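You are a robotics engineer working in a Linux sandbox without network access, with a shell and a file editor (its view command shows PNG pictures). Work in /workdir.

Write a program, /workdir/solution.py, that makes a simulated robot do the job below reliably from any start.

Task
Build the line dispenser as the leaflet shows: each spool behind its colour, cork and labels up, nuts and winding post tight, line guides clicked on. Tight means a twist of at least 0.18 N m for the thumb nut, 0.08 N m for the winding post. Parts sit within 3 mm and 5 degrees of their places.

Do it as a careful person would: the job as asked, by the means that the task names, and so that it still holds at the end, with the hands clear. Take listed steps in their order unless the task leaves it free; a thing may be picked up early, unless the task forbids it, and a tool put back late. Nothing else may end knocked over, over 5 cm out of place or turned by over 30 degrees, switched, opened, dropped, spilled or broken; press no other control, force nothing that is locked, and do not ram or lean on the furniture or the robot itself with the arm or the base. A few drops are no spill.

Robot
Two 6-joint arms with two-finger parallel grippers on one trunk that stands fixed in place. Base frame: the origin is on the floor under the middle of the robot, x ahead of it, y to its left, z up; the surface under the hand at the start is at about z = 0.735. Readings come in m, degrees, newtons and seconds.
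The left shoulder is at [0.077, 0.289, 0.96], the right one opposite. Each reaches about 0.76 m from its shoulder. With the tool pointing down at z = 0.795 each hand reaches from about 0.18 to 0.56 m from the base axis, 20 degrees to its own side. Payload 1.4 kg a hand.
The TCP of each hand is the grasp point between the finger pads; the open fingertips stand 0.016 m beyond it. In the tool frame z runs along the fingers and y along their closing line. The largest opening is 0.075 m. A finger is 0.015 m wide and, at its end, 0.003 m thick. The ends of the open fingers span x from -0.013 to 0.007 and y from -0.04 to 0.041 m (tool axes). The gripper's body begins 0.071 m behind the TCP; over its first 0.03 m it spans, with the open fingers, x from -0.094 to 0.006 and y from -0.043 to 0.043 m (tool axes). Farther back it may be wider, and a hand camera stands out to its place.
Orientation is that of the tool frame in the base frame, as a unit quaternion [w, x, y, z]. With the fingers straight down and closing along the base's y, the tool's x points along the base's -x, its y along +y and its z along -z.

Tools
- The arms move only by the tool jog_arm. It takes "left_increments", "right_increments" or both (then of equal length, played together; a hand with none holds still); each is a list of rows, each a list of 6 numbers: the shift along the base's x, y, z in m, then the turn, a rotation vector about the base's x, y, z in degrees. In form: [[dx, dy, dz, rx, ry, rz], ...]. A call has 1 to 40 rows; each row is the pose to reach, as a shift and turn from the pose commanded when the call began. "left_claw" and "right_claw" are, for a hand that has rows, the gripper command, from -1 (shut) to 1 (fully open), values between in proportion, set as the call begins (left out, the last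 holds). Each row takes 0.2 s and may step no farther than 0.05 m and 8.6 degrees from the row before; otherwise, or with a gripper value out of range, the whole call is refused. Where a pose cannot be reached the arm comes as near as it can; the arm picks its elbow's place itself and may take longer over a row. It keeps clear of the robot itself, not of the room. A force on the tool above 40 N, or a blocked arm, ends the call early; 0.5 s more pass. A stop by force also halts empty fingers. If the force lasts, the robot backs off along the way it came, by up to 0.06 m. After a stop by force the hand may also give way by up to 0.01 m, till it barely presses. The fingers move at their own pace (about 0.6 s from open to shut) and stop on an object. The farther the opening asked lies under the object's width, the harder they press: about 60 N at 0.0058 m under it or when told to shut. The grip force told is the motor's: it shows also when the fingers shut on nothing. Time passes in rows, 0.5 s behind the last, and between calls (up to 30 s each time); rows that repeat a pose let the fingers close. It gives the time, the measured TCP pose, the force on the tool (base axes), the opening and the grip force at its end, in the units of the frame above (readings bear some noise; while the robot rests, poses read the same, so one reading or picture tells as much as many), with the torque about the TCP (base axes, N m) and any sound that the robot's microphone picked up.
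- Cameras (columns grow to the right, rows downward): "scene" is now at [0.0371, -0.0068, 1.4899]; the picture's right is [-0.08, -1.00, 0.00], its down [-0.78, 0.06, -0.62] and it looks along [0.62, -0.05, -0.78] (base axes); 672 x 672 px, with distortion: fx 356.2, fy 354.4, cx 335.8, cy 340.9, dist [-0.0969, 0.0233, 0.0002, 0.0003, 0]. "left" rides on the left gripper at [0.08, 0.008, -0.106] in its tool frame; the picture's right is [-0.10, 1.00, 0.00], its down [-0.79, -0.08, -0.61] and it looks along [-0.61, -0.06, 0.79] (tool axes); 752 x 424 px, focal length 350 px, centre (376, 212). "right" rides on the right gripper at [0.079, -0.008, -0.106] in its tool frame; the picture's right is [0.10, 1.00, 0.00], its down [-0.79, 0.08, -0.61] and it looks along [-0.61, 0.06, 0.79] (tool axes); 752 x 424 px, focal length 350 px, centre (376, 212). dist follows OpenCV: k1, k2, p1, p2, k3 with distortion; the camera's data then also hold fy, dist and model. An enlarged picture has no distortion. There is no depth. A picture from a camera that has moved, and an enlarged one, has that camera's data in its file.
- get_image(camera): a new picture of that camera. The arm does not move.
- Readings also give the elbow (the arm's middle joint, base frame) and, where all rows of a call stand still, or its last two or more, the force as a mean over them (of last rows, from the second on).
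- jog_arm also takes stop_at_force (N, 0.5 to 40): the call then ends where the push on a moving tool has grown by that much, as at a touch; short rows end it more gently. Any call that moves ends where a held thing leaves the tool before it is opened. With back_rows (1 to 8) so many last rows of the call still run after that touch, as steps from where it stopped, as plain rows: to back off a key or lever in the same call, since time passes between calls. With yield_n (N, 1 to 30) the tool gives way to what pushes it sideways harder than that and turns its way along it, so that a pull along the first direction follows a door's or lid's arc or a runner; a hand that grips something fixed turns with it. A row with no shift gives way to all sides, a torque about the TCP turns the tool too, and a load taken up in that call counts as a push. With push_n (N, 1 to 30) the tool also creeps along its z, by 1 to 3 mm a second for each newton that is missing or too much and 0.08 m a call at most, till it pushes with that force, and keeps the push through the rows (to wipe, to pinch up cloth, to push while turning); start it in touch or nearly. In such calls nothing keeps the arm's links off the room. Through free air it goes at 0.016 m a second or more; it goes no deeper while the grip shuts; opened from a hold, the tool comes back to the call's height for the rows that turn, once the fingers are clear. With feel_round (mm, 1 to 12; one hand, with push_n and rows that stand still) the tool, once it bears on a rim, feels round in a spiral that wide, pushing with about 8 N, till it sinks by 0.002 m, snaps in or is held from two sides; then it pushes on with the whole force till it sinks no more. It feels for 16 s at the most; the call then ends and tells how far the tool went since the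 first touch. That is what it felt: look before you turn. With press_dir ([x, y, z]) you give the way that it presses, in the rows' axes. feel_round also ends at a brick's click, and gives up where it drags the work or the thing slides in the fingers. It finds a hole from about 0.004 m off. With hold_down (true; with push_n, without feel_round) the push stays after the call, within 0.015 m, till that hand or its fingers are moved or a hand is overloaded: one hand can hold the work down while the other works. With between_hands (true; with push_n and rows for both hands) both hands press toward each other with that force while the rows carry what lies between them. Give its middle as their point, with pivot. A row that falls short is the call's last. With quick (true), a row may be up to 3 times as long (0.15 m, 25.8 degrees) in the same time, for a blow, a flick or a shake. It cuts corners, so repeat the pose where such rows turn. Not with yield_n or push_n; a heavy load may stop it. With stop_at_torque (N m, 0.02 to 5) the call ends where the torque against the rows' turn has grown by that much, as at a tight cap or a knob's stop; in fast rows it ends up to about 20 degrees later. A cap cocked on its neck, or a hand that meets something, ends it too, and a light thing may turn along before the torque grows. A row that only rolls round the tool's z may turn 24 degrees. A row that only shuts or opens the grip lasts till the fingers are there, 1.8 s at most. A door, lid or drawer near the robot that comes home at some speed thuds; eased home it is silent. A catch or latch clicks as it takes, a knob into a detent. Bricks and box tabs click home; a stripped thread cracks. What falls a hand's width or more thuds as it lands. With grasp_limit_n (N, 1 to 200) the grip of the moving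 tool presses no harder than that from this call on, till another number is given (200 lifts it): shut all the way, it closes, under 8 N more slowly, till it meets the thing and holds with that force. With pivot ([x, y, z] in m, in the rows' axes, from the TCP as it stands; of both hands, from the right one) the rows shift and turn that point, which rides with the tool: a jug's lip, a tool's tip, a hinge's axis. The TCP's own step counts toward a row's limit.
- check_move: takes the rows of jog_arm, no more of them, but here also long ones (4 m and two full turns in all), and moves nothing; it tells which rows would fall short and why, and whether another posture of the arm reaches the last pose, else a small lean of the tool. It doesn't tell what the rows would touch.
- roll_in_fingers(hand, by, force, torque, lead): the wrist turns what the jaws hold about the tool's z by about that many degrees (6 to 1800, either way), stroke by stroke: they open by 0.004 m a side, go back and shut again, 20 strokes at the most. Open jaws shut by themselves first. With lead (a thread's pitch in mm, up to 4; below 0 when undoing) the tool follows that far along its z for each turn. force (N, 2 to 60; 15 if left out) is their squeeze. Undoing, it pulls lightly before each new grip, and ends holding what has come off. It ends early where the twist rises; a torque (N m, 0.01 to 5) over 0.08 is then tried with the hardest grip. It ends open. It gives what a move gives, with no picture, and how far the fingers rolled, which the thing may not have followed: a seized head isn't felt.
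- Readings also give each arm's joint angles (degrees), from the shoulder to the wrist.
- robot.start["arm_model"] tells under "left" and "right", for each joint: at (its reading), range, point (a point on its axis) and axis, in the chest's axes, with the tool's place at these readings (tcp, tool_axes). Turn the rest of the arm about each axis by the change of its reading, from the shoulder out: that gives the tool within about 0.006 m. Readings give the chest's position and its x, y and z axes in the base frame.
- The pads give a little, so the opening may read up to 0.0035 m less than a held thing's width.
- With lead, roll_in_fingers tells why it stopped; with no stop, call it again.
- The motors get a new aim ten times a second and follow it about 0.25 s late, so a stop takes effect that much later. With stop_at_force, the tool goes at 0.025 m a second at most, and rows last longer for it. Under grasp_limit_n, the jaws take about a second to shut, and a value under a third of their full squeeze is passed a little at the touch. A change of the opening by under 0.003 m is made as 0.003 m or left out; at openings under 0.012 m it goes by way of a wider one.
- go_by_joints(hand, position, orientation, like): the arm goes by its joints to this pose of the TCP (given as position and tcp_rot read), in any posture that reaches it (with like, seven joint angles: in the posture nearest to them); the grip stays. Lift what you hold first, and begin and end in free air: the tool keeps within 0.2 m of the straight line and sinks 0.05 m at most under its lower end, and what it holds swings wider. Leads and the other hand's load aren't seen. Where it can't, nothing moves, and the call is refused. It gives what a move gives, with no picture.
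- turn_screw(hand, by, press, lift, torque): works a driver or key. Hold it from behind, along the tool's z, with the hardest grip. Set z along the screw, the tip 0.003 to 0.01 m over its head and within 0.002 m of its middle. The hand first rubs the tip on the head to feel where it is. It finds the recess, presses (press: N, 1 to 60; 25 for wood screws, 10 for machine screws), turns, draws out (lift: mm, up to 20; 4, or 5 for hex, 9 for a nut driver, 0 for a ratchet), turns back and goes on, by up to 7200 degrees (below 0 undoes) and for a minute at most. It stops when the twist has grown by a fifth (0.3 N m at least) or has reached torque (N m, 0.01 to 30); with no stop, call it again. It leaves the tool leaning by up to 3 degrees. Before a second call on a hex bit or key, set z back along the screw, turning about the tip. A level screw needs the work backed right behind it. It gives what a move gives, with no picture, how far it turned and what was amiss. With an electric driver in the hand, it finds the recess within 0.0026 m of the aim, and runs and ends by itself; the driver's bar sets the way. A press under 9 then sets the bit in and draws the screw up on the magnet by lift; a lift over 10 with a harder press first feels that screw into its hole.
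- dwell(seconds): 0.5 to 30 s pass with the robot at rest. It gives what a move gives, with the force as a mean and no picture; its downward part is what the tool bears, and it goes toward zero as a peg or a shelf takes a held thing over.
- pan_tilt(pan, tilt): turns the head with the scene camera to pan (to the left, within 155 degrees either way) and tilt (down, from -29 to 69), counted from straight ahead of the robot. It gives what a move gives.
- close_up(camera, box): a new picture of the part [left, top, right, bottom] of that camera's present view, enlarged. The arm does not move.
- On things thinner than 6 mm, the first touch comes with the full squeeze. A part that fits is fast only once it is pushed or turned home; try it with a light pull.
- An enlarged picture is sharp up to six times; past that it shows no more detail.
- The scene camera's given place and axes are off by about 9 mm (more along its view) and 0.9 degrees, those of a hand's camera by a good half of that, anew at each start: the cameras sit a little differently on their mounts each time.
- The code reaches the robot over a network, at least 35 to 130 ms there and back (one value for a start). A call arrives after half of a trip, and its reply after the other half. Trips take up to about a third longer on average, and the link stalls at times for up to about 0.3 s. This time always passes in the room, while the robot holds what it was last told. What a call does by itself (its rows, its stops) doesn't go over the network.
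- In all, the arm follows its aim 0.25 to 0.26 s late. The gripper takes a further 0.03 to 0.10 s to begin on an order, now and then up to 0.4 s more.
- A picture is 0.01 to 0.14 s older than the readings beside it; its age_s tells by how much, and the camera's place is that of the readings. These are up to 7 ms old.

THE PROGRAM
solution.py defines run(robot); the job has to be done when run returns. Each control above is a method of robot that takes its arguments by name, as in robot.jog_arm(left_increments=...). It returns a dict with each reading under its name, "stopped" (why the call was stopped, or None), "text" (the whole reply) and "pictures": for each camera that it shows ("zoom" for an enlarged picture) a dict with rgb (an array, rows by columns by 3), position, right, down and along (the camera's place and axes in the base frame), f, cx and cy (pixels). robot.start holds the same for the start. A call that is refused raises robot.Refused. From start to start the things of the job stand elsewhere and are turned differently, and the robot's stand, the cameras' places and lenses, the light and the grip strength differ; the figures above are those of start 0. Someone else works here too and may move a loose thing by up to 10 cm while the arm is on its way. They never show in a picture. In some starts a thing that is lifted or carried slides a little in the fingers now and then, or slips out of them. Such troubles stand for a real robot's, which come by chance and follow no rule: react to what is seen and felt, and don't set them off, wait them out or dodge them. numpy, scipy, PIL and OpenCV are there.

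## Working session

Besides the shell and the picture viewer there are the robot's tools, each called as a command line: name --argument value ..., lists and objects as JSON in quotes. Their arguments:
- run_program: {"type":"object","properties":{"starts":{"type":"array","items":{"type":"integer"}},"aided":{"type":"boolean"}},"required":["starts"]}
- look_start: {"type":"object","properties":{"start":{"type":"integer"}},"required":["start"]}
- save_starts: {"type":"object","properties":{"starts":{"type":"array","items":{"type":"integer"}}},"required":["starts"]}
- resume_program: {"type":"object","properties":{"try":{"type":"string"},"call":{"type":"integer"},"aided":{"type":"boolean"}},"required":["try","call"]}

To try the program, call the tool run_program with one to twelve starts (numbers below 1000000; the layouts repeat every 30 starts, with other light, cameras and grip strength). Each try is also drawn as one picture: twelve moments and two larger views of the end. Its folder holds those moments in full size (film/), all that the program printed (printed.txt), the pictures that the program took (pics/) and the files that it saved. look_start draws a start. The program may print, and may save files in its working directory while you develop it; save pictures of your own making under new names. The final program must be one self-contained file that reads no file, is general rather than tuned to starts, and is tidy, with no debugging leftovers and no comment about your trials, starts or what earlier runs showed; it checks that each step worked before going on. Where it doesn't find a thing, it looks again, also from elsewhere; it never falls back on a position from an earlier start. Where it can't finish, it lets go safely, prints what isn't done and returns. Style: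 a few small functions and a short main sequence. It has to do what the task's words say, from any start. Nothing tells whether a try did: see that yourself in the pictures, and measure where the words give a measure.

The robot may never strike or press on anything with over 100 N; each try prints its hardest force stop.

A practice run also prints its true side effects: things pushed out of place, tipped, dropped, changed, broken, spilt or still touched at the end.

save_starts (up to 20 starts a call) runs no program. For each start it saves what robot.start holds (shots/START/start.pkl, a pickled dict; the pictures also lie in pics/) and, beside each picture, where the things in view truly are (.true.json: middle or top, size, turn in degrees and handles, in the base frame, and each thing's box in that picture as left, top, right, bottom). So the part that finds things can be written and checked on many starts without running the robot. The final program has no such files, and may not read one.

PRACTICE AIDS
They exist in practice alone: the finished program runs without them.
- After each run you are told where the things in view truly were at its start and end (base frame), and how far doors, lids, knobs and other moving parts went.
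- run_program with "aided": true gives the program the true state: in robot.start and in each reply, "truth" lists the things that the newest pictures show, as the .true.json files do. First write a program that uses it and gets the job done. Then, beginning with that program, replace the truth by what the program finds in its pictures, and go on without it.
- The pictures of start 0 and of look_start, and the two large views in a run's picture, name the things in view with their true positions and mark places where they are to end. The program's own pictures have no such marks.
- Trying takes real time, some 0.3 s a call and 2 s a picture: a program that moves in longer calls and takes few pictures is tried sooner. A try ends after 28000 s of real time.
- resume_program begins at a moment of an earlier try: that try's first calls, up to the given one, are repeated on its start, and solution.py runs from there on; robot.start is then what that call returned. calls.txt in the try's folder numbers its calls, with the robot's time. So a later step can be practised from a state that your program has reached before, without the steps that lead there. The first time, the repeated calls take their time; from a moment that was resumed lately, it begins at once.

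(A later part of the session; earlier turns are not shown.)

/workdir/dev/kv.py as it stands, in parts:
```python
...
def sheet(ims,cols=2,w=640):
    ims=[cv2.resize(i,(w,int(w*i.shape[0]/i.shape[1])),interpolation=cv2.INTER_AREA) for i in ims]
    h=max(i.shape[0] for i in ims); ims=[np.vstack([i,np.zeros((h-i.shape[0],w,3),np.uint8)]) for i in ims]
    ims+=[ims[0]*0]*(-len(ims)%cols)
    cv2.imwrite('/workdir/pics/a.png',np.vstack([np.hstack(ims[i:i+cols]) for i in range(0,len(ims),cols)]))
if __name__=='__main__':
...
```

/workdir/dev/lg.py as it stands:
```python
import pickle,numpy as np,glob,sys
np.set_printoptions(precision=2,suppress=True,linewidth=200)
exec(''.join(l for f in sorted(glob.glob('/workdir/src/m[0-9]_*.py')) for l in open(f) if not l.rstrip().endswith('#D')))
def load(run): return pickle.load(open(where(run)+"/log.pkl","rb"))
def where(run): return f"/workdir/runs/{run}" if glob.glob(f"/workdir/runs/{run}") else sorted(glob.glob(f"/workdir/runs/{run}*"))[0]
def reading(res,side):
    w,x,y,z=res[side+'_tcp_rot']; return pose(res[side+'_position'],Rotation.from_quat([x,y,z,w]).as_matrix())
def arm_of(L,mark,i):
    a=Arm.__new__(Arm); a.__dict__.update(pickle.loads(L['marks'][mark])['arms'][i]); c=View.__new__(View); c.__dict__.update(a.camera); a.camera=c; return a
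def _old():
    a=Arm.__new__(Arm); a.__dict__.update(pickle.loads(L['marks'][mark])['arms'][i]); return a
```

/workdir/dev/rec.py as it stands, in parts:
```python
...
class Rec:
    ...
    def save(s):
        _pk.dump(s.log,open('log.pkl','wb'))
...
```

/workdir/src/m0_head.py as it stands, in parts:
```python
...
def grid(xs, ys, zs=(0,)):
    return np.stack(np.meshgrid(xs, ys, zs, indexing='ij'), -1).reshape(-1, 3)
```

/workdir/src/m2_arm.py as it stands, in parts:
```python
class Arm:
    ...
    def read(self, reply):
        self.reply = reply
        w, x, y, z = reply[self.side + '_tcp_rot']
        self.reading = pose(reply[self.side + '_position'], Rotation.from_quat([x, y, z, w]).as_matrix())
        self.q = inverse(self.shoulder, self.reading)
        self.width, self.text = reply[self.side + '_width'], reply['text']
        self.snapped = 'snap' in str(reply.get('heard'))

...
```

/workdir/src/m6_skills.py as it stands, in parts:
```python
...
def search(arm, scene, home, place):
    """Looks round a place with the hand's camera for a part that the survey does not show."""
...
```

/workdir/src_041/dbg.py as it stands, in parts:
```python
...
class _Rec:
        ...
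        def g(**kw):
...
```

```bash
cd /workdir/src; cat m7_main.py; sed -n 1,170p ../runs/045_start423/notes.txt | cut -c1-200 | sed -n 1,60p; cat ../runs/045_start423/printed.txt | head
```

```text
# ---------------------------------------------------------------- the job

class Job:
    """The two arms, what they have found out, and what is known about the head camera's error."""

    def __init__(self, robot):
        self.robot, self.memory, self.offset = robot, Memory(), np.zeros(3)
        self.arms = [Arm(robot, side, shoulder) for side, shoulder in zip(('left', 'right'), SHOULDERS)]
        self.arms[0].other, self.arms[1].other = self.arms[::-1]
        self.unready, self.right_edge = list(self.arms), 0
        robot.pan_tilt(pan=0, tilt=58)

    def park(self):
        """Swings both arms out of the view; the right one stays over the table, clear of what is beside it."""
        swing = np.degrees(np.arcsin(np.clip((-self.right_edge - .32) / .27, 0, .87)))
        for arm, azimuth, radius in zip(self.arms, (60, -swing), (.26, .22)):
            T = pose(arm.shoulder + rot(UP * azimuth) @ [radius, 0, -.01], facing(azimuth))
            if norm((arm.aim - arm.corrected(T, -1))[:3]) > .05:
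                try:
                    arm.travel(T, CRUISE + .02, opening=.075)
                except Miss:                # the other arm may be in its way
                    arm.other.go(raised(arm.other.hand, .1))
                    arm.aim_anew()
                    raise

    def survey(self, whim):
        """The scene as the head camera shows it with the arms out of the way."""
        self.park()
        wanted = [sort_of(home) for home in homes()[len(self.memory.mounted):]]
        scene = Scene(panorama(self.robot, pose(self.offset)), wanted, self.memory, whim)
        self.right_edge = min(self.right_edge, scene.right_edge)
        note('SCENE', self.right_edge, scene.base[:2, 3] * 1e3, heading(scene.base[:3, 0]), len(scene.parts), 'of', len(wanted), 'offset', self.offset * 1e3, clock(self.robot))  #D
        return scene

    def make(self, move, scene):
        """Makes a move and learns from it how far off the survey was."""
        note('MOVE', move.skill.__name__, move.details[0].side, *describe(move))  #D
        arm, *details = move.details
        moved = details[:1] if move.skill in (mount, shift_part, turn_up, rake) else []
        for part in moved:
            self.memory.forget(part)
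        arm.sag = np.clip(arm.sag, -.008, .008)         # more than this holds only for a stretched arm
        try:
            arm.aim_anew()
            self.offset += move.skill(arm, scene, *details) / 2
        except Miss:
            self.memory.suspect += moved
            back_out(arm, scene)
            raise

    def next_move(self, scene, home, unsure, misses):
        """What to do next for this home. unsure: the last mounting went wrong, so the part may be on or not."""
        def by_nearest_arm(T, skill, *details):
            return Move(0, skill, (min(self.arms, key=lambda arm: arm.radius(T)), *details), [], None)

        if self.unready:
            return Move(0, get_ready, [self.unready.pop(0)], [], None)
        if unsure:
            return by_nearest_arm(scene.base @ home.pose, inspect, home)
        if home.kind in TIGHT and self.is_on(home):
            return plan_hauling(self.arms, scene) or by_nearest_arm(scene.base @ home.pose, tighten, home)
        for lead in scene.leads:
            return by_nearest_arm(lead.pose, examine, lead)
        if sort_of(home) not in map(sort_of, scene.parts):
            places = [scene.base] + [pose([x, y, TABLE]) for x in (.33, .58) for y in (.3, -.3, 0)]
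            return by_nearest_arm(places[misses % 7], search, home, places[misses % 7])
        return plan(self.arms, scene, home)

    def is_on(self, home):
        return any(part[:2] == home[:2] for part in self.memory.mounted)

    def finish(self, home):
        """Works until this part is mounted and, if it is to be, tight. Returns what stood in the way."""
        misses, unsure = [], False
        for _ in range(90):
            try:
                mark(self)  #D
                scene = self.survey(min(3, len(misses) / 2))
                move = self.next_move(scene, home, unsure, len(misses))
                unsure = move.skill is mount
                self.make(move, scene)
                unsure = False
                if move.skill is tighten or home.kind not in TIGHT and self.is_on(home):
                    return None
            except (Miss, self.robot.Refused) as miss:
                note('MISS', miss)  #D
                misses.append(miss)
                if len(misses) == 20:
                    break
                if len(misses) % 3 == 0:
                    self.memory.reconsider()
        return misses[-1] if misses else 'it takes too many moves'


def run(robot):
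    job, steps = Job(robot), homes()
    for done, home in enumerate(steps):
        trouble = job.finish(home)
        if trouble:
            print(f'Stopped: {trouble}. Not done:', ', '.join(f'{p.colour} {p.kind}'.strip() for p in steps[done:]))
            break
    else:
        print('The line dispenser is built.')
    with suppress(Miss, robot.Refused):
        job.park()
---- mark 879
SCENE -0.65 [336.  18.] -72.0 2 of 2 offset [3.   2.84 0.  ] t=1561.8 call=882 pics=2
MOVE mount right guide  [ 424. -414.] -75 tilt 0 guide brown [ 68.  -24.1] 180
guide score 0.78 123 moved [ 1.4  -1.04 -2.65] [0.22 0.62 0.04]
guide score 0.79 117 moved [-0.54  2.12  2.13] [ 0.32 -0.08  0.92]
  off [ 0.48 -2.79 -2.1 ] [-0.04 -0.06 -1.  ]
guide score 0.81 101 moved [-0.08 -0.43 -0.51] [ 0.47  0.41 -0.12]
  off [0.06 0.34 0.01] [-0.05 -0.05  0.18]
  creep [ 0.06  0.34 38.01]
  creep [-0.84 -0.25  0.61]
  creep [-0.84 -0.25  0.61]
  creep [-0.84 -0.25  0.61]
shut 0.0133 [-0.52 -0.92 -0.51]
base 186 [337.56  19.09] -71.71 lean [-0.64 -1.12] sag -1.33
base 148 [337.11  19.72] -71.8 lean [-0.65 -1.17] sag -0.49
  off [ 0.04 -1.19  0.8 ] [-0.08 -0.2   0.19]
base 145 [337.21  19.69] -71.81 lean [-0.63 -1.19] sag -0.35
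  off [ 0.36  0.35 -0.28] [ 0.07  0.14 -0.12]
lined T-est [1.7  1.14 1.28] tilt 1 yaw 0.0
  press 3 h 6.13 xy [-0.2  0.6]
  felt h 4.79 [  1.92  -1.89 -10.48] 20 False
  press 8 h 3.88 xy [-1.   0.2]
  !! 904 heard: snap
  !! 904 stopped in row 4 (right hand): the force on the tool passed its limit at 40 N (the readings are from after the stop); the commanded pose is now the measured one
  !! 907 heard: pop
down [ 425.05 -413.38  736.1 ] T [0.425, -0.414, 0.755] tilt 1
MISS stopped in row 4 (right hand): the force on the tool passed its limit at 40 N (the readings are from after the stop); the commanded pose is now the measured one
---- mark 921
SCENE -0.65 [336.  18.] -72.0 2 of 2 offset [3.   2.84 0.  ] t=1646.5 call=924 pics=11
MOVE inspect right guide brown [ 68.  -24.1] 0
base 227 [338.43  18.94] -72.25 lean [-0.65 -1.05] sag 0.25
base 228 [338.15  18.75] -72.23 lean [-0.74 -1.  ] sag 0.0184
guide score 0.11 89 moved [ 0.98  0.63 10.36] [0.2  0.64 2.94]
base 226 [337.73  18.88] -72.14 lean [-0.81 -1.02] sag 0.42
guide score 0.11 80 moved [ 1.14 -0.52  9.62] [ 0.58  0.96 -1.14]
base 249 [336.02  19.26] -72.03 lean [-0.79 -1.09] sag 0.0276
guide score 0.12 73 moved [ 1.03 -0.9  -1.54] [-0.01  1.66  0.27]
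base 226 [336.9   19.22] -71.98 lean [-0.7  -1.11] sag 1.01
guide score 0.0771 76 moved [ 1.81 -0.66  5.95] [-0.56 -0.2  -1.13]
---- mark 939
SCENE -0.65 [336.  18.] -72.0 2 of 2 offset [4.22 3.31 0.  ] t=1667.1 call=942 pics=22
MOVE examine right guide  [ 426. -413.] 105
LIES guide 0.87 12.47 -74.7
EXAMINED guide T [0.425, -0.413, 0.755] tilt 0
---- mark 946
SCENE -0.65 [336.  18.] -72.0 2 of 2 offset [4.22 3.31 0.  ] t=1687.7 call=949 pics=26
MOVE mount right guide  [ 423.26 -413.57] -75 tilt 0 guide brown [ 68.  -24.1] 180
guide score 0.77 127 moved [ 3.35 -1.09  1.31] [ 0.25  0.43 -0.28]
guide score 0.79 117 moved [-0.68  1.53  0.52] [ 0.63 -0.1   0.78]
  off [ 0.91 -1.28  0.63] [ 0.15 -0.11 -0.69]
  creep [ 0.91 -1.28 38.63]
  creep [-0.69  0.52  0.43]
  creep [-0.69  0.52  0.43]
  creep [-0.69  0.52  0.43]
shut 0.0133 [ 0.23 -0.02 -0.13]
base 192 [336.95  19.09] -71.95 lean [-0.67 -1.16] sag -1.6
base 147 [336.85  19.65] -71.98 lean [-0.64 -1.21] sag -0.32
  off [-0.25 -1.22 -0.18] [-0.04  0.35 -0.04]
base 141 [336.53  19.74] -71.94 lean [-0.63 -1.21] sag -0.21
  off [ 0.72 -0.01  1.61] [ 0.14 -0.19 -0.4 ]
```

```bash
cd /workdir; cat dev/jl.py; cat dev/cl.py; python dev/cl.py runs/045_start423 right 897 908 | cut -c1-220; python dev/cl.py runs/045_start423 right 964 976 | cut -c1-220
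```

```text
exec(open('/workdir/dev/lg.py').read())
for a in sys.argv[1:]:
    run,side,lo,hi=a.split(':'); L=load(run); print(run)
    for n,name,kw,res,p in L['log']:
        if int(lo)<=n<=int(hi) and name=='jog_arm':
            T=reading(res,side); print(n,T[:3,3]*1e3,'tilt',round(np.degrees(np.arccos(-T[2,2])),1),res[side+'_joint angles'],res[side+'_wrist_force'],res[side+'_width'],res.get('heard'),str(res['stopped'])[:40])
exec(open('/workdir/dev/lg.py').read())
L=load(sys.argv[1]); side=sys.argv[2]
for n,name,kw,res,p in L['log']:
    if int(sys.argv[3])<=n<=int(sys.argv[4]) and side+'_position' in res and name not in('get_image','close_up'): print(n,name[:3],{k:(round(v,2) if isinstance(v,float) else v) for k,v in kw.items() if k not in('position','orientation','like','press_dir')},np.array(res[side+'_position'])*1e3,res[side+'_width'],res[side+'_wrist_force'],res.get('heard'),str(res.get('stopped'))[:60])Traceback (most recent call last):
  File "/workdir/dev/cl.py", line 2, in <module>
    L=load(sys.argv[1]); side=sys.argv[2]
  File "<string>", line 4, in load
  File "<string>", line 5, in where
IndexError: list index out of range
Traceback (most recent call last):
  File "/workdir/dev/cl.py", line 2, in <module>
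    L=load(sys.argv[1]); side=sys.argv[2]
  File "<string>", line 4, in load
  File "<string>", line 5, in where
IndexError: list index out of range
```

```bash
cd /workdir; ls runs/045_start423; sed -n 896,908p runs/045_start423/calls.txt | cut -c1-400; grep -nE "lined|press|felt|!!|mark 879|mark 955" runs/043_start423/notes.txt | awk -F: '$1>'$(grep -n "mark 879" runs/043_start423/notes.txt | cut -d: -f1) | head -60 | cut -c1-200
```

```text
calls.txt
film
film.png
log.pkl
notes.txt
pics
printed.txt
solution.py
896 1591.7 s jog_arm
897 1591.8 s get_image
898 1594.6 s jog_arm
899 1594.7 s get_image
900 1596.3 s jog_arm
901 1597.5 s jog_arm
902 1614.8 s jog_arm
903 1616.8 s jog_arm
904 1618.2 s jog_arm
905 1619.3 s jog_arm
906 1620.1 s go_by_joints
907 1626.4 s jog_arm
908 1629.0 s jog_arm
597:lined 
598:  press 3 h 7.57 xy [-0.2 -0.3]
599:  felt h 7.08 [ 1.3 -2.3 -9.5] 20 False
602:lined 
603:  press 3 h 7.55 xy [-1.61 -0.5 ]
604:  felt h 7.12 [-3.32  0.09 -9.01] 20 False
607:lined 
608:  press 3 h 7.44 xy [-0.91 -0.4 ]
609:  felt h 6.91 [-2.43  0.39 -8.91] 20 False
629:---- mark 955
643:lined 
644:  press 3 h 6.26 xy [-0.7  0.5]
645:  felt h 5.98 [  0.4  -1.6 -11.4] 20 False
648:lined 
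649:  press 3 h 6.32 xy [-1.01 -0.3 ]
650:  felt h 5.7 [ -2.63   0.09 -10.41] 20 False
653:lined 
654:  press 3 h 6.44 xy [-0.9 -0.1]
655:  felt h 5.71 [-2.72  0.49 -9.51] 20 False
693:lined 
694:  press 3 h 3.68 xy [0.2 0.8]
695:  press 8 h 3.37 xy [-0.1  1.2]
696:  press 12 h 2.88 xy [-0.5  1.3]
697:  press 16 h 2.18 xy [-0.6  1. ]
698:  !! 1057 heard: snap
699:  !! 1057 stopped in row 1 (right hand): it sank and bears again, or is held from two sides; the commanded pose is now the measured one
700:  felt h -3.11 [  0.6   1.1 -18.9] 11 True
722:lined 
723:  press 3 h 2.69 xy [-1.   0.7]
```

```bash
cd /workdir; cat dev/lg.py; python dev/jl.py 045_start423:right:897:908 045_start423:right:964:976 045_start423:right:1033:1044 045_start423:right:1100:1110| cut -c1-220
```

```text
import pickle,numpy as np,glob,sys
np.set_printoptions(precision=2,suppress=True,linewidth=200)
exec(''.join(l for f in sorted(glob.glob('/workdir/src/m[0-9]_*.py')) for l in open(f) if not l.rstrip().endswith('#D')))
def load(run): return pickle.load(open(where(run)+"/log.pkl","rb"))
def where(run): return f"/workdir/runs/{run}" if glob.glob(f"/workdir/runs/{run}") else sorted(glob.glob(f"/workdir/runs/{run}*"))[0]
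def reading(res,side):
    w,x,y,z=res[side+'_tcp_rot']; return pose(res[side+'_position'],Rotation.from_quat([x,y,z,w]).as_matrix())
def arm_of(L,mark,i):
    a=Arm.__new__(Arm); a.__dict__.update(pickle.loads(L['marks'][mark])['arms'][i]); c=View.__new__(View); c.__dict__.update(a.camera); a.camera=c; return a
def _old():
    a=Arm.__new__(Arm); a.__dict__.update(pickle.loads(L['marks'][mark])['arms'][i]); return a
045_start423
898 [336.4 -53.6 789.1] tilt 1.5 [47.3, 38.4, 0.0, 98.4, 44.5, 89.1, -60.8] [0.1, -1.3, 1.7] 0.0129 None None
900 [336.6 -53.4 780.9] tilt 1.3 [47.3, 39.3, 0.0, 99.1, 42.8, 89.3, -60.8] [1.1, 0.2, 2.4] 0.0129 None None
901 [336.2 -53.  780. ] tilt 1.3 [47.4, 39.4, 0.0, 99.2, 42.5, 89.2, -60.8] [0.2, 0.3, 4.4] 0.0129 None None
902 [338.3 -55.5 778.6] tilt 2.2 [46.4, 39.0, 0.0, 99.8, 41.9, 87.9, -62.2] [-3.7, 2.0, 8.4] 0.0129 None None
903 [337.3 -55.3 777.7] tilt 2.3 [46.5, 39.4, 0.0, 99.5, 42.3, 87.9, -62.1] [-4.9, 0.5, 21.0] 0.0129 None None
904 [337.2 -53.9 772.6] tilt 2.5 [46.7, 40.4, 0.0, 99.1, 41.9, 88.0, -61.8] [-0.9, 0.0, 3.3] 0.0129 snap stopped in row 4 (right hand): the force
905 [336.5 -54.3 773.7] tilt 2.6 [46.7, 40.3, 0.0, 99.0, 42.3, 87.9, -61.8] [-2.0, -1.7, -9.1] 0.0129 None None
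907 [ 420.8 -408.3  816.1] tilt 2.7 [-22.4, 39.0, 0.0, 90.8, 52.7, 88.9, 50.8] [-1.1, 0.6, -1.7] 0.0129 pop None
908 [ 424.3 -412.1  780.5] tilt 1.2 [-22.5, 42.4, 0.0, 93.7, 45.0, 89.5, 51.6] [-0.4, -0.6, 2.1] 0.0129 None None
045_start423
965 [336.  -53.8 779.6] tilt 1.2 [47.5, 39.5, 0.0, 99.2, 42.5, 89.6, -60.4] [1.2, -0.9, 1.6] 0.0133 None None
966 [335.9 -53.5 779.2] tilt 1.1 [47.6, 39.5, 0.0, 99.3, 42.3, 89.7, -60.4] [0.7, 0.9, 5.4] 0.0133 None None
967 [337.6 -55.6 777.8] tilt 1.9 [46.6, 39.4, 0.0, 99.5, 42.2, 88.4, -61.3] [-6.2, -0.6, 9.1] 0.0133 None None
968 [337.2 -55.6 776.7] tilt 2.2 [46.6, 39.8, 0.0, 99.2, 42.5, 88.3, -61.2] [-3.9, -0.1, 21.8] 0.0133 None None
969 [336.9 -55.5 776.2] tilt 2.3 [46.7, 39.9, 0.0, 99.1, 42.5, 88.3, -61.2] [-4.2, 0.7, 27.0] 0.0133 None None
970 [335.1 -56.7 773.1] tilt 2.8 [46.7, 40.5, 0.0, 99.0, 42.7, 88.2, -61.2] [-5.0, 0.7, 29.7] 0.0133 None None
971 [333.4 -58.  770.8] tilt 3.3 [46.7, 40.8, 0.0, 99.2, 42.8, 88.1, -61.1] [-4.9, 0.8, 35.1] 0.0133 None None
972 [332.8 -57.8 770.2] tilt 3.5 [46.8, 41.0, 0.0, 98.9, 43.0, 88.0, -61.1] [-5.7, -0.1, 37.6] 0.0133 None None
973 [336.3 -54.  769.3] tilt 2.6 [47.0, 41.4, 0.0, 98.4, 42.3, 88.5, -60.8] [-1.3, 0.6, 5.4] 0.0133 snap stopped in row 3 (right hand): the force
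974 [335.6 -54.6 770.4] tilt 2.7 [46.9, 41.2, 0.0, 98.4, 42.7, 88.5, -60.8] [0.4, 1.3, -5.9] 0.0133 None None
976 [ 417.8 -407.2  810. ] tilt 3.2 [-22.4, 39.6, 0.0, 91.5, 52.1, 89.0, 50.9] [-0.2, 0.3, -2.7] 0.0133 pop None
045_start423
1033 [334.8 -53.1 778. ] tilt 1.4 [47.5, 39.5, 0.0, 99.5, 42.2, 89.1, -60.6] [1.1, 0.3, 5.3] 0.0133 None None
1034 [334.2 -53.1 777.5] tilt 1.4 [47.6, 39.5, 0.0, 99.5, 42.1, 89.2, -60.4] [0.9, 0.9, 11.4] 0.0133 None None
1035 [333.9 -53.1 777.1] tilt 1.5 [47.6, 39.6, 0.0, 99.6, 42.1, 89.1, -60.4] [0.1, -0.2, 15.7] 0.0133 None None
1036 [333.7 -53.2 776.7] tilt 1.5 [47.6, 39.6, 0.0, 99.6, 42.0, 89.1, -60.4] [0.8, 0.9, 20.5] 0.0133 None None
1037 [334.6 -55.4 777.7] tilt 2.7 [46.7, 39.5, 0.0, 99.4, 42.8, 87.9, -61.7] [-1.8, -0.7, 8.9] 0.0133 None None
1038 [334.6 -55.2 776.2] tilt 3.0 [46.8, 40.1, 0.0, 98.8, 43.3, 87.8, -61.6] [-2.6, -0.7, 23.1] 0.0133 None None
1039 [334.3 -55.4 775.4] tilt 3.4 [46.8, 40.5, 0.0, 98.4, 43.7, 87.8, -61.4] [-2.5, -0.5, 27.8] 0.0133 None None
1040 [331.6 -58.  771.1] tilt 4.1 [46.8, 41.0, 0.0, 98.7, 43.7, 87.8, -61.4] [-1.6, -0.1, 29.7] 0.0133 None None
1041 [331.4 -58.3 770.4] tilt 4.2 [46.8, 41.2, 0.0, 98.6, 43.8, 87.8, -61.4] [-2.8, -1.0, 35.3] 0.0133 None None
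1042 [335.3 -54.2 777.5] tilt 3.1 [46.8, 40.3, 0.0, 98.0, 44.0, 88.0, -61.4] [0.1, 1.1, 7.0] 0.0133 None stopped in row 3 (right hand): the arm w
1043 [333.6 -56.6 779.9] tilt 3.6 [46.8, 40.1, 0.0, 98.0, 45.0, 88.1, -61.4] [0.7, 1.4, -2.2] 0.0133 None None
045_start423
1101 [334.1 -52.5 789.8] tilt 1.3 [47.6, 38.0, 0.0, 98.9, 44.2, 89.1, -60.3] [0.1, -1.1, 1.5] 0.0133 None None
1103 [334.3 -51.9 780.1] tilt 1.4 [47.7, 39.3, 0.0, 99.3, 42.5, 89.1, -60.2] [0.0, -0.3, 1.6] 0.0133 None None
1104 [334.4 -51.4 778.9] tilt 1.2 [47.7, 39.3, 0.0, 99.5, 42.1, 89.1, -60.2] [0.8, 0.8, 6.4] 0.0133 None None
1105 [333.5 -51.3 778.6] tilt 1.2 [47.8, 39.4, 0.0, 99.5, 42.0, 89.1, -60.0] [0.0, -0.3, 11.0] 0.0133 None None
1106 [333.2 -51.3 777.7] tilt 1.4 [47.8, 39.5, 0.0, 99.5, 42.0, 89.0, -60.0] [-0.8, -1.0, 15.3] 0.0133 None None
1107 [333.1 -51.5 777.3] tilt 1.4 [47.8, 39.5, 0.0, 99.5, 41.9, 89.0, -60.0] [0.0, 0.4, 19.6] 0.0133 None None
1108 [332.8 -50.7 771.9] tilt 0.4 [48.3, 39.8, 0.0, 100.7, 39.9, 89.8, -59.9] [-0.7, -0.3, 2.2] 0.0133 snap stopped in row 1 (right hand): it sank a
1109 [333.  -50.8 772.3] tilt 0.3 [48.2, 39.8, 0.0, 100.6, 39.9, 89.9, -59.9] [0.2, 0.0, 1.1] 0.0133 None None
1110 [333.1 -50.9 772.2] tilt 0.4 [48.2, 39.8, 0.0, 100.6, 39.9, 89.8, -59.9] [-0.2, 0.0, -0.1] 0.0224 None None
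```

```bash
cd /workdir; cat src/dbg.py; cat dev/st7.py; grep -n "def grip_on" -A22 src/m5_plan.py; grep -n "def girth" -A8 src/m5_plan.py
```

```text
# ---- development only ----
import pickle as _pk, traceback as _tb
np.set_printoptions(precision=2, suppress=True, linewidth=200)
_NAME=dict(disc='brake disc',spool='suture spool',nut='thumb nut',guide='line guide',post='winding post')
_KEPT=[]; _R=[]; _F=open('notes.txt','w')
def note(*a): print(*[round(float(x),4 if abs(x)<.08 else 2) if isinstance(x,(float,np.floating)) else x for x in a],flush=True,file=_F)
def clock(r): return f't={r.time} call={r.n} pics={r.pics}'
def keep(view,kind,guess,T,n): _KEPT.append(dict(pic=_R[0].pics,call=_R[0].n,pose=view.pose,f=view.f,centre=view.centre,kind=kind,guess=guess,T=T,n=n,truth=_R[0].truth))
def describe(m):
    out=[]
    for d in m.details[1:]:
        if isinstance(d,Part): out+=[d.kind,d.colour,d.pose[:2,3]*1e3,round(float(heading(d.pose[:3,0])))]
        elif isinstance(d,np.ndarray) and d.shape==(4,4): out+=['tilt',round(np.degrees(np.arccos(-d[2,2])))] if d[2,2]<0 else ['to',d[:2,3]*1e3]
        else: out.append(d)
    return out
def truth(arm,kind,T,fresh=False,rel=None):
    r=_R[0]; kind=FALLS[kind].kind if kind in FALLS else kind
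    if not r.aided: return ''
    if fresh: arm.look()
    ts=[t for t in r.truth or [] if t['name']==_NAME[kind]]
    if not ts: return 'T none'
    t=min(ts,key=lambda t:norm(np.array(t['centre'])-T[:3,3])); b=[x for x in r.truth if x['name']=='dispenser base']
    if rel is not None and b:
        B=upright([*b[0]['centre'][:2],BASE_TOP],b[0]['yaw']); c=apply(inv(B),t['centre'])-UP*KINDS[kind].height/2
        return f"T-est {(c-rel[:3,3])*1e3} tilt {t['tilt']} yaw {wrap(t['yaw']-b[0]['yaw'],180)}"
    return f"T {t['centre']} tilt {t['tilt']}"
class _Rec:
    def __init__(s,robot):
        s.r=robot; s.start=robot.start; s.Refused=robot.Refused; s.n=globals().get('CALL0',0); s.pics=0; s.time=0; s.truth=robot.start.get('truth'); s.aided=s.truth is not None; s.log=[]
    def __getattr__(s,name):
        f=getattr(s.r,name)
        def g(**kw):
            s.n+=1
            try: res=f(**kw)
            except s.Refused as e: note('REFUSED',name,str(e)[:300]); s.n-=1; raise
            s.pics+=len(res.get('pictures') or {}); s.time=res.get('time',s.time)
            if res.get('pictures'): s.truth=res.get('truth')
            for l in res['text'].split('\n'):
                if 'heard' in l or 'out of reach' in l or (l.startswith('stopped') and 'torque grew' not in l): note('  !!',s.n,l[:200])
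            s.log.append((s.n,name,{k:v for k,v in kw.items() if 'increments' not in k},{k:v for k,v in res.items() if k not in('pictures','text')},{c:{k:v for k,v in p.items() if k!='rgb'} for c,p in (res.get('pictures') or {}).items()}))
            return res
        return g
_MARKS={}
def mark(job):
    r=_R[0]; arms=[{k:(v if k!='camera' else dict(v.__dict__,rgb=np.zeros((424,752,0)))) for k,v in a.__dict__.items() if k not in('robot','other')} for a in job.arms]
    d={k:v for k,v in job.__dict__.items() if k not in('robot','arms','unready','memory')}
    _MARKS[r.n]=_pk.dumps(dict(arms=arms,job=d,memory={k:[tuple(p) for p in v] for k,v in job.memory.__dict__.items() if k!='orderly'},unready=len(job.unready))); note('---- mark',r.n)
_run=run
def run(robot):
    global Job,homes
    r=_Rec(robot); _R.append(r)
    try:
        if 'STATE' not in globals(): return _run(r)
        S=_pk.loads(STATE); job=Job.__new__(Job); job.__dict__.update(S['job']); job.robot=r; job.arms=[]
        for d in S['arms']:
            a=Arm.__new__(Arm); a.__dict__.update(d); a.robot=r; a.camera=View.__new__(View); a.camera.__dict__.update(d['camera']); job.arms.append(a)
        job.memory=Memory(); job.memory.__dict__.update({k:[Part(*p) for p in v] for k,v in S.get('memory',dict(mounted=S.get('mounted'))).items()}); job.unready=job.arms[2-S['unready']:]; job.arms[0].other,job.arms[1].other=job.arms[::-1]
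        if 'experiment' in globals(): return experiment(job)
        for home in homes()[len(job.memory.mounted):][:globals().get('STEPS',99)]:
            t=job.finish(home)
            if t: print('Stopped',t); break
        job.park()
    finally:
        note('END',clock(r)); _pk.dump(dict(log=r.log,kept=_KEPT,marks=_MARKS),open('log.pkl','wb'))
import glob,re,numpy as np,sys,collections
R=collections.defaultdict(list)
for d in sorted(sum((glob.glob(f'/workdir/runs/{p}*') for p in sys.argv[1:]),[])):
    for s in open(d+'/notes.txt').read().split('---- mark '):
        m=re.search(r'MOVE mount (\w+) (\w+)',s)
        if not m or 'lined' not in s: continue
        last=s.split('lined')[-1]
        P=re.findall(r'press (\d+) h (\S+) xy \[ *(\S+) +([^\] ]+) *\]',last)
        if not P: continue
        ms=re.search(r'MISS (.*)',s); dr=np.hypot(float(P[-1][2]),float(P[-1][3]))
        R[m[2]].append((dr,float(P[-1][1]),ms[1][-22:] if ms else '',d[-12:]+':'+s.split()[0],s.count('lined'),s.count('felt')))
for k,v in R.items():
    ok=[x for x in v if not x[2]]
    print(k,len(ok),'drift',np.percentile([x[0] for x in ok],[50,90,99,100]).round(1),'h',np.percentile([x[1] for x in ok],[0,1,50,99,100]).round(1),'felt',np.mean([x[5]>0 for x in ok]).round(2),'passes',np.bincount([x[4] for x in ok]))
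    for x in v:
        if x[2]: print('   ',round(x[0],1),*x[1:4])
43:def grip_on(kind, tilt=0, yaw=0):
44-    """The hand's pose in the frame of a part that it holds between its pads."""
45-    R = facing(yaw, tilt)
46-    height = KINDS[kind].hold - min(FINGER_END @ R[2])
47-    contact = .014 if 'spool' in kind else .005 if 'disc' in kind else .008       # from the fingertips
48-    return pose((R @ [.002, 0, contact - .016]) * [1, 1, 0] + UP * height, R)
49-
50-
51-@lru_cache
52-def hull(kind):
53-    """Points round the rims of a part."""
54-    if kind in FALLS:
55-        return apply(lie(kind), hull(FALLS[kind].kind))
56-    profile = np.divide(PROFILES[kind], 1e3)
57-    return np.vstack([rot(UP * a) @ [radius, 0, z] for a in range(0, 360, 45) for radius, z in profile])
58-
59-
60-def tipping(kind, tilt, yaw, angle):
61-    """A grip for raising a part's end toward x by this angle, and the part's pose when it has been."""
62-    grip, tipped = grip_on(kind, tilt, yaw), pose(0, rot([0, -angle, 0]))
63-    tipped[2, 3] = -apply(tipped, hull(kind))[:, 2].min()
64-    lack = max(0, .003 - apply(tipped @ grip, FINGER_END)[:, 2].min())
65-    return pose(lack * tipped[2, :3] * [1, 1, 0]) @ grip, tipped
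38:def girth(kind, grip):
39-    """How wide a part is between the pads."""
40-    return GUIDE_BODY[1] if kind == 'guide' and abs(grip[1, 1]) > .7 else KINDS[kind].width
41-
42-
43-def grip_on(kind, tilt=0, yaw=0):
44-    """The hand's pose in the frame of a part that it holds between its pads."""
45-    R = facing(yaw, tilt)
46-    height = KINDS[kind].hold - min(FINGER_END @ R[2])
```

```bash
cd /workdir; cat > dev/st8.py <<'E'
import glob,re,numpy as np,sys,collections
for d in sorted(sum((glob.glob(f'/workdir/runs/{p}*') for p in sys.argv[1:]),[])):
    for s in open(d+'/notes.txt').read().split('---- mark '):
        m=re.search(r'MOVE mount (\w+) guide(.*)',s)
        if not m or 'lined' not in s: continue
        w=re.search(r'shut (\S+)',s)[1]; tgt=m[2].split()[-1]; tl=re.search(r'tilt (\d+)',m[2])[1]
        for i,seg in enumerate(s.split('lined')[1:]):
            t=re.match(r' T-est \[ *(\S+) +(\S+) +([^\] ]+) *\] tilt (\S+) yaw (\S+)',seg)
            seq=re.findall(r'(press \d+|felt) h (\S+)',seg)
            snap='heard: snap' in seg
            out=' '.join(f"{a.replace('press ','p').replace('felt','F')}:{float(b):.1f}" for a,b in seq)
            print(d[-12:].replace('_start',':'),s.split()[0],m[1][0],w[2:],'y'+tgt,i,(f'[{float(t[1]):.1f} {float(t[2]):.1f} {float(t[3]):.1f}] t{t[4]} y{t[5]}' if t else ''),out,'SNAP' if snap else '--','STOP' if '40 N' in seg or 'blocked' in seg else '')
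E
python dev/st8.py 040 039 038 | cut -c1-150 | head -120
```

```text
s/038:1 1150 l 0134 y-180 0 [0.7 -0.0 1.5] t2 y0.0 p3:5.7 F:-1.3 SNAP 
s/038:1 1309 l 0134 y0 0 [-0.2 0.7 -1.0] t0 y0.0 p3:1.7 p8:0.7 p12:0.3 p16:-1.1 SNAP 
s/038:1 1384 l 0134 y0 0 [-1.3 2.3 -0.1] t2 y0.0 p3:8.0 F:1.0 SNAP 
/038:17 1271 r 0134 y180 0 [-0.8 0.9 0.2] t1 y0.0 p3:6.4 F:-0.1 SNAP 
/038:17 1389 l 0131 y0 0 [-1.9 0.7 1.1] t1 y0.0 p3:6.4 F:-0.8 SNAP 
/038:17 1499 l 0131 y0 0 [-0.1 -0.4 0.9] t1 y-1.0 p3:0.3 p8:-1.0 p12:-1.8 p16:-3.3 SNAP 
/038:19 1311 r 0171 y180 0 [-0.1 1.0 -0.1] t0 y0.0 p3:0.2 p8:-0.0 p12:-0.8 SNAP 
/038:19 1342 r 0168 y180 0 [-0.4 0.2 0.2] t1 y0.0 p3:0.8 p8:0.5 p12:0.2 p16:-0.8 SNAP 
/038:19 1486 r 0171 y180 0 [0.6 1.5 0.8] t1 y-1.0 p3:-0.3 p8:-0.8 p12:-1.9 SNAP 
/038:21 993 r 0171 y-180 0 [0.3 0.1 -0.1] t0 y0.0 p3:2.3 p8:0.7 p12:0.1 p16:-0.7 SNAP 
/038:21 1023 r 0171 y-180 0 [0.4 0.8 -0.7] t0 y0.0 p3:1.2 p8:0.3 p12:-0.5 p16:-1.4 SNAP 
/038:21 1053 r 0171 y-180 0 [0.8 2.1 0.5] t1 y0.0 p3:1.0 p8:-1.1 p12:-1.9 p16:-3.1 SNAP 
/038:24 895 r 0133 y-180 0 [0.5 0.8 0.1] t1 y0.0 p3:0.8 p8:-0.3 p12:-1.2 p16:-2.6 SNAP 
/038:24 963 r 0133 y-180 0 [1.3 0.6 -0.3] t1 y0.0 p3:0.8 p8:-0.4 p12:-1.0 p16:-2.6 SNAP 
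/038:24 1133 r 0133 y-180 0 [0.7 0.6 -0.1] t0 y0.0 p3:7.8 F:0.7 SNAP 
s/038:7 1383 r 0132 y180 0 [1.7 2.0 1.6] t0 y0.0 p3:4.8 p8:4.0 p12:3.4 p16:2.8 p20:1.8 p24:-6.6 SNAP 
s/038:7 1456 r 0134 y180 0 [1.3 0.5 1.3] t1 y-1.0 p3:1.4 p8:-1.7 p12:-2.4 p16:-3.7 SNAP 
s/038:7 1630 r 0134 y0 0 [-0.8 -0.3 3.6] t0 y-1.0 p3:3.8 p8:2.7 p12:2.2 p16:1.6 p20:1.2 p24:-1.3 -- 
s/038:7 1630 r 0134 y0 1 [-1.4 0.2 3.2] t0 y0.0 p3:2.1 p8:-3.1 p12:-4.1 p16:-5.5 SNAP 
s/038:8 952 r 0172 y180 0 [0.7 1.1 1.7] t0 y0.0 p3:-0.6 p8:-1.8 p12:-2.4 p16:-3.8 SNAP 
s/038:8 986 r 0172 y180 0 [-0.1 -0.1 0.4] t1 y0.0 p3:5.8 F:-0.6 SNAP 
s/038:8 1042 l 0172 y180 0 [1.3 3.4 1.2] t1 y0.0 p3:7.0 F:6.9 -- 
s/038:8 1042 l 0172 y180 1 [0.7 3.9 1.8] t1 y0.0 p3:6.3 F:6.0 -- 
s/038:8 1042 l 0172 y180 2 [0.5 3.8 2.4] t1 y0.0 p3:6.3 F:6.0 -- 
s/038:8 1127 l 0172 y180 0 [1.2 2.7 1.6] t1 y0.0 p3:7.5 F:7.2 -- 
s/038:8 1127 l 0172 y180 1 [1.1 3.0 2.5] t1 y0.0 p3:5.6 F:-2.1 SNAP 
039:300 858 r 0132 y180 0 [-0.3 -0.3 -0.1] t1 y0.0 p3:6.9 F:-0.3 p8:-3.2 SNAP STOP
039:300 897 r 013 y180 0 [-0.9 0.0 -2.3] t1 y1.0 p3:8.5 F:1.6 SNAP 
039:300 927 r 013 y0 0 [-0.1 0.5 -0.8] t1 y0.0 p3:6.7 F:0.3 SNAP 
039:303 859 r 0133 y-180 0 [-0.8 -0.3 0.5] t1 y0.0 p3:0.9 p8:-0.3 p12:-1.1 p16:-2.3 SNAP 
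039:303 894 r 0133 y-180 0 [-1.1 -0.4 -2.0] t1 y1.0 p3:2.9 p8:2.1 p12:0.2 SNAP 
039:303 926 r 0133 y-180 0 [1.4 0.5 -1.8] t1 y0.0 p3:5.3 p8:2.1 p12:1.5 p16:0.2 SNAP 
039:305 1144 r 0132 y180 0 [1.3 0.8 1.6] t2 y1.0 p3:6.4 F:5.6 -- 
039:305 1144 r 0132 y180 1 [1.2 0.3 6.6] t1 y1.0 p3:0.8 p8:-7.5 SNAP 
039:305 1181 r 0132 y180 0 [0.1 0.6 -1.7] t1 y1.0 p3:9.8 F:1.1 SNAP 
039:305 1213 r 0132 y0 0 [0.2 0.2 2.0] t1 y-89.0 p3:6.5 F:6.2 -- 
039:305 1213 r 0132 y0 1 [-0.3 0.7 0.0] t1 y-89.0 p3:8.1 F:7.8 -- 
039:305 1213 r 0132 y0 2 [-0.2 1.0 0.2] t1 y-89.0 p3:8.2 F:8.0 -- 
039:305 1300 r 013 y180 0 [-0.1 1.8 0.7] t1 y1.0 p3:5.5 F:-0.6 p8:-3.1 SNAP 
039:309 913 r 0134 y-180 0 [1.4 0.6 0.7] t0 y0.0 p3:7.9 F:6.7 -- 
039:309 913 r 0134 y-180 1 [1.4 0.5 1.2] t1 y0.0 p3:5.2 p8:4.3 p12:3.4 p16:2.6 p20:-5.1 SNAP 
039:309 957 r 0134 y-180 0 [0.9 0.1 1.6] t0 y0.0 p3:5.2 p8:4.3 p12:3.6 p16:-4.0 SNAP 
039:309 990 r 0134 y-180 0 [0.0 0.1 1.0] t1 y0.0 p3:6.2 F:-0.4 p8:-2.9 SNAP 
039:310 823 r 0135 y180 0 [1.2 -0.8 0.5] t0 y0.0 p3:6.2 F:-0.6 SNAP 
039:310 859 r 0132 y180 0 [0.2 -0.3 -0.6] t1 y0.0 p3:7.8 F:1.6 SNAP 
039:310 889 r 0132 y180 0 [1.2 0.3 0.7] t1 y0.0 p3:2.8 p8:-0.5 p12:-1.6 p16:-3.2 SNAP 
039:311 909 r 0133 y180 0 [1.0 1.6 1.6] t1 y0.0 p3:4.7 p8:3.4 p12:-4.3 SNAP 
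039:311 941 r 0133 y180 0 [2.6 0.1 5.3] t1 y0.0 p3:3.2 p8:1.7 p12:1.1 p16:0.1 p20:-0.7 p24:-2.1 -- 
039:311 941 r 0133 y180 1 [2.9 0.4 4.0] t1 y0.0 p3:4.5 p8:3.5 p12:2.8 p16:1.8 p20:0.1 p24:-0.9 -- 
039:311 941 r 0133 y180 2 [3.2 0.2 4.5] t0 y0.0 p3:4.0 p8:2.9 p12:2.2 p16:1.2 p20:0.3 p24:-1.5 -- 
039:311 1046 r 0133 y180 0 [1.9 -0.0 2.8] t1 y0.0 p3:3.5 p8:2.1 p12:-5.0 SNAP 
039:311 1078 r 0133 y180 0 [3.2 0.5 5.5] t1 y-1.0 p3:2.4 p8:1.1 p12:0.5 p16:-0.2 p20:-1.6 p24:-2.8 -- 
039:311 1078 r 0133 y180 1 [2.9 -0.2 4.5] t0 y-1.0 p3:3.6 p8:2.4 p12:2.1 p16:1.2 p20:-0.2 p24:-1.6 -- 
039:311 1078 r 0133 y180 2 [3.1 0.0 4.2] t0 y-1.0 p3:4.1 p8:3.2 p12:2.7 p16:1.8 p20:1.0 p24:-0.6 -- 
039:311 1178 r 0133 y180 0 [2.9 0.9 5.0] t1 y0.0 p3:3.7 p8:2.6 p12:2.1 p16:1.3 p20:0.4 p24:-1.4 -- 
039:311 1178 r 0133 y180 1 [3.9 -0.1 5.8] t1 y0.0 p3:2.4 p8:1.5 p12:0.7 p16:-0.0 p20:-1.1 p24:-2.6 -- 
039:311 1178 r 0133 y180 2 [3.1 0.4 5.6] t1 y0.0 p3:3.3 p8:2.3 p12:1.4 p16:0.5 p20:-0.2 p24:-1.5 -- 
039:311 1278 r 0133 y180 0 [2.8 0.2 5.9] t1 y0.0 p3:2.2 p8:1.1 p12:0.4 p16:-0.5 p20:-1.5 p24:-2.9 -- 
039:311 1278 r 0133 y180 1 [3.9 -0.9 5.0] t1 y0.0 p3:2.8 p8:1.6 p12:0.8 p16:0.0 p20:-1.5 p24:-2.6 -- 
039:311 1278 r 0133 y180 2 [3.5 0.3 5.3] t1 y0.0 p3:3.7 p8:2.7 p12:2.1 p16:1.3 p20:-0.1 p24:-1.3 -- 
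039:311 1379 r 0133 y180 0 [1.2 -0.1 3.1] t0 y0.0 p3:3.9 p8:2.9 p12:1.9 p16:1.3 p20:0.0 p24:-2.0 -- 
039:311 1379 r 0133 y180 1 [2.1 -0.5 2.5] t1 y0.0 p3:4.9 p8:3.9 p12:3.0 p16:2.1 p20:1.4 p24:-0.3 -- 
039:311 1379 r 0133 y180 2 [1.6 -0.3 3.0] t1 y0.0 p3:5.3 p8:3.6 p12:-4.4 SNAP 
039:316 919 l 0173 y0 0 [-1.4 -0.9 2.6] t1 y0.0 p3:5.9 F:-2.0 SNAP 
039:316 972 l 0173 y0 0 [-0.5 -2.2 1.3] t2 y-1.0 p3:4.8 p8:4.5 p12:4.3 p16:4.4 p20:-2.8 SNAP 
039:316 1031 l 0173 y0 0 [-0.9 -3.0 2.7] t2 y0.0 p3:5.2 p8:4.0 p12:3.6 p16:3.4 p20:3.0 p24:0.5 SNAP 
039:316 1031 l 0173 y0 1 [-1.0 -2.5 3.6] t1 y0.0 p3:4.5 p8:-2.2 p12:-2.8 p16:-4.2 SNAP 
040:318 835 r 0172 y-180 0 [0.3 -0.9 -1.3] t1 y0.0 p3:2.4 p8:1.0 p12:-0.1 p16:-1.3 SNAP 
040:318 866 r 0172 y-180 0 [0.4 -0.5 -1.2] t1 y0.0 p3:2.6 p8:1.5 p12:-0.2 SNAP 
040:318 898 r 0175 y-180 0 [0.2 0.5 -0.9] t1 y0.0 p3:1.1 p8:0.1 p12:-1.4 SNAP 
040:320 930 r 0129 y-180 0 [0.3 0.3 1.1] t0 y0.0 p3:6.4 F:4.8 p16:-5.4 SNAP 
040:320 971 r 0129 y-180 0 [-0.1 0.8 -0.3] t1 y0.0 p3:0.9 p8:-0.5 p12:-1.3 p16:-2.8 SNAP 
040:320 1005 r 0133 y-180 0 [-0.1 0.1 5.4] t0 y0.0 p3:2.7 p8:1.9 p12:1.5 p16:1.0 F:1.8 p16:-5.4 p20:-6.1 -- STOP
040:320 1078 r 017 y0 0 [0.3 0.7 -0.6] t1 y0.0 p3:3.1 p8:0.6 p12:-0.9 SNAP 
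040:322 753 r 017 y-180 0 [-0.6 1.1 -0.8] t1 y0.0 p3:2.2 p8:1.4 p12:0.9 p16:-0.6 SNAP 
040:322 783 r 0173 y-180 0 [-0.7 0.8 -0.1] t1 y0.0 p3:1.3 p8:-0.1 p12:-0.6 p16:-2.0 SNAP 
040:322 814 r 0132 y0 0 [-2.0 0.0 2.5] t1 y0.0 p3:4.6 p8:3.7 p12:2.6 p16:2.0 F:-2.5 SNAP 
040:325 952 r 0132 y-180 0 [0.4 0.8 1.2] t0 y0.0 p3:0.3 p8:-2.0 p12:-2.7 p16:-4.3 SNAP 
040:325 985 r 0132 y-180 0 [-0.1 0.1 -1.1] t0 y0.0 p3:2.0 p8:0.6 p12:-0.2 p16:-1.5 SNAP 
040:325 1016 r 0134 y-180 0 [0.5 -0.6 1.5] t1 y0.0 p3:5.0 p8:-1.4 p12:-2.6 p16:-3.9 SNAP 
040:326 847 r 0133 y-180 0 [0.3 0.8 0.2] t1 y0.0 p3:5.9 F:-0.4 SNAP 
040:326 877 r 0132 y-180 0 [0.3 0.1 -1.4] t1 y0.0 p3:7.7 F:1.2 p16:-5.2 SNAP 
040:326 908 r 0132 y-180 0 [-0.1 0.3 0.6] t1 y0.0 p3:2.5 p8:-0.1 p12:-1.4 p16:-2.6 SNAP 
040:327 828 r 017 y-180 0 [-0.1 0.8 -0.0] t0 y0.0 p3:1.0 p8:-0.7 p12:-1.2 p16:-3.0 SNAP 
040:327 860 r 017 y-180 0 [0.2 0.4 -1.8] t1 y0.0 p3:2.0 p8:0.4 p12:-1.2 SNAP 
040:327 1282 l 0173 y-180 0 [0.5 1.2 0.5] t2 y0.0 p3:1.7 p8:-1.2 p12:-2.7 p16:-4.2 SNAP 
040:329 983 r 0132 y180 0 [1.2 1.4 1.3] t1 y-1.0 p3:0.9 p8:-1.3 p12:-3.1 SNAP 
040:329 1017 r 0132 y180 0 [0.5 0.8 0.1] t1 y0.0 p3:1.4 p8:0.1 p12:-0.4 p16:-1.9 SNAP 
040:329 1050 r 0135 y180 0 [-0.2 0.8 0.5] t1 y0.0 p3:1.2 p8:0.1 p12:-1.5 SNAP 
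040:334 827 r 0168 y180 0 [-0.1 0.1 -0.4] t0 y0.0 p3:7.6 F:0.7 SNAP 
040:334 861 r 0172 y180 0 [0.4 0.7 -2.0] t1 y0.0 p3:2.6 p8:1.3 p12:-0.3 SNAP 
040:334 894 r 017 y180 0 [0.6 -0.3 0.0] t0 y-1.0 p3:7.3 F:0.5 SNAP 
040:336 882 r 013 y-180 0 [0.3 0.2 0.4] t1 y1.0 p3:0.3 p8:-0.6 p12:-1.1 p16:-2.5 SNAP 
040:336 915 r 0131 y-180 0 [-1.1 1.6 -1.2] t1 y1.0 p3:9.1 F:0.9 SNAP 
040:336 945 r 0133 y-180 0 [-0.1 0.4 -0.4] t1 y1.0 p3:1.2 p8:0.5 p12:-0.8 SNAP 
040:343 871 r 0175 y-180 0 [-0.5 -0.1 -3.7] t1 y0.0 p3:9.8 F:3.3 SNAP 
040:343 905 r 0172 y-180 0 [0.2 0.6 -2.8] t1 y1.0 p3:3.5 p8:2.3 p12:1.4 p16:-0.5 SNAP 
040:343 936 r 0175 y-180 0 [0.3 0.8 -0.5] t1 y0.0 p3:1.4 p8:-0.1 p12:-1.4 SNAP 
040:358 1013 l 0135 y180 0 [1.4 -0.4 2.3] t1 y1.0 p3:4.4 p8:-2.2 p12:-3.6 p16:-5.2 SNAP 
040:358 1047 r 0169 y180 0 [0.8 2.0 2.4] t1 y0.0 p3:-0.7 p8:-3.3 p12:-4.5 p16:-6.6 SNAP 
040:358 1078 r 0135 y180 0 [0.4 2.2 1.5] t1 y0.0 p3:0.7 p8:-1.5 p12:-2.7 p16:-4.4 SNAP 
```

```bash
cd /workdir; cat > dev/st9.py <<'E'
exec(open('/workdir/dev/lg.py').read())
import re
rows=[]
for d in sorted(sum((glob.glob(f'/workdir/runs/{p}*') for p in sys.argv[1:]),[])):
    try: L=pickle.load(open(d+'/log.pkl','rb'))
    except Exception as e: continue
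    segs=open(d+'/notes.txt').read().split('---- mark ')
    marks=[int(s.split()[0]) for s in segs[1:]]+[10**9]
    for k,s in enumerate(segs[1:]):
        m=re.search(r'MOVE mount (\w+) guide(.*)',s)
        if not m or 'lined T-est' not in s: continue
        side=m[1]
        bs=[x for x in L['kept'] if marks[k]<x['call']<=marks[k+1] and x['kind']=='base']
        if len(bs)<2: continue
        b=bs[1]; res=[r for n,nm,kw,r,p in L['log'] if n==b['call']][0]; H=reading(res,side)
        t=re.search(r'lined T-est \[ *(\S+) +(\S+) +([^\] ]+) *\] tilt (\S+) yaw (\S+)',s)
        e=np.array([float(t[i]) for i in (1,2,3)]); et=H[:3,:3].T@b['T'][:3,:3]@e
        seq=re.findall(r'(press \d+|felt) h (\S+)',s.split('lined')[1])
        rows.append((*et,float(seq[0][1]),float(re.search(r'shut (\S+)',s)[1]),side=='left',int(d.split('start')[1])))
R=np.array(rows); np.save('/tmp/g.npy',R)
print(len(R),'mean',R[:,:3].mean(0),'sd',R[:,:3].std(0),'corr',np.corrcoef(R[:,0],R[:,2])[0,1],np.corrcoef(R[:,1],R[:,2])[0,1])
for name,sel in (('narrow',R[:,4]<.015),('wide',R[:,4]>.015)):
    Q=R[sel]; c=np.polyfit(Q[:,2],Q[:,0],1); print(name,len(Q),Q[:,:3].mean(0),Q[:,:3].std(0),c,(Q[:,0]-np.polyval(c,Q[:,2])).std())
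import matplotlib; matplotlib.use('Agg'); import matplotlib.pyplot as P
f,a=P.subplots(1,3,figsize=(15,5)); top=R[:,3]-R[:,2]>5.5
for sel,mk in ((R[:,4]<.015,'o'),(R[:,4]>.015,'s')):
    a[0].scatter(R[sel,2],R[sel,0],c=top[sel],marker=mk,cmap='coolwarm'); a[1].scatter(R[sel,0],R[sel,1],c=top[sel],marker=mk,cmap='coolwarm'); a[2].scatter(R[sel,3],R[sel,3]-R[sel,2],c=top[sel],marker=mk,cmap='coolwarm')
a[0].set(xlabel='z err (tool)',ylabel='x err'); a[1].set(xlabel='x',ylabel='y'); a[2].set(xlabel='h est',ylabel='h true')
for x in a: x.grid()
P.tight_layout(); P.savefig('/workdir/pics/a.png',dpi=80)
E
python dev/st9.py 036 037 038 039 040 045 2>&1 | tail
```

```text
Traceback (most recent call last):
  File "/workdir/dev/st9.py", line 15, in <module>
    b=bs[1]; res=[r for n,nm,kw,r,p in L['log'] if n==b['call']][0]; H=reading(res,side)
                                                                       ~~~~~~~^^^^^^^^^^
  File "<string>", line 7, in reading
KeyError: 'right_tcp_rot'
```

```bash
cd /workdir; sed -i "s/res=\[r for n,nm,kw,r,p in L\['log'\] if n==b\['call'\]\]\[0\]/res=[r for n,nm,kw,r,p in L['log'] if n<=b['call'] and side+'_tcp_rot' in r][-1]/" dev/st9.py; python dev/st9.py 036 037 038 039 040 045 2>&1 | tail
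```

```text
89 mean [ 0.72 -0.15 -0.7 ] sd [0.99 0.75 1.87] corr -0.5418562329866681 0.05242202960797732
narrow 58 [ 0.7  -0.37 -1.1 ] [1.02 0.74 1.88] [-0.3   0.37] 0.8501359478110261
wide 31 [0.74 0.28 0.04] [0.94 0.55 1.6 ] [-0.36  0.76] 0.7411612198219089
Traceback (most recent call last):
  File "/workdir/dev/st9.py", line 24, in <module>
    import matplotlib; matplotlib.use('Agg'); import matplotlib.pyplot as P
    ^^^^^^^^^^^^^^^^^
ModuleNotFoundError: No module named 'matplotlib'
```

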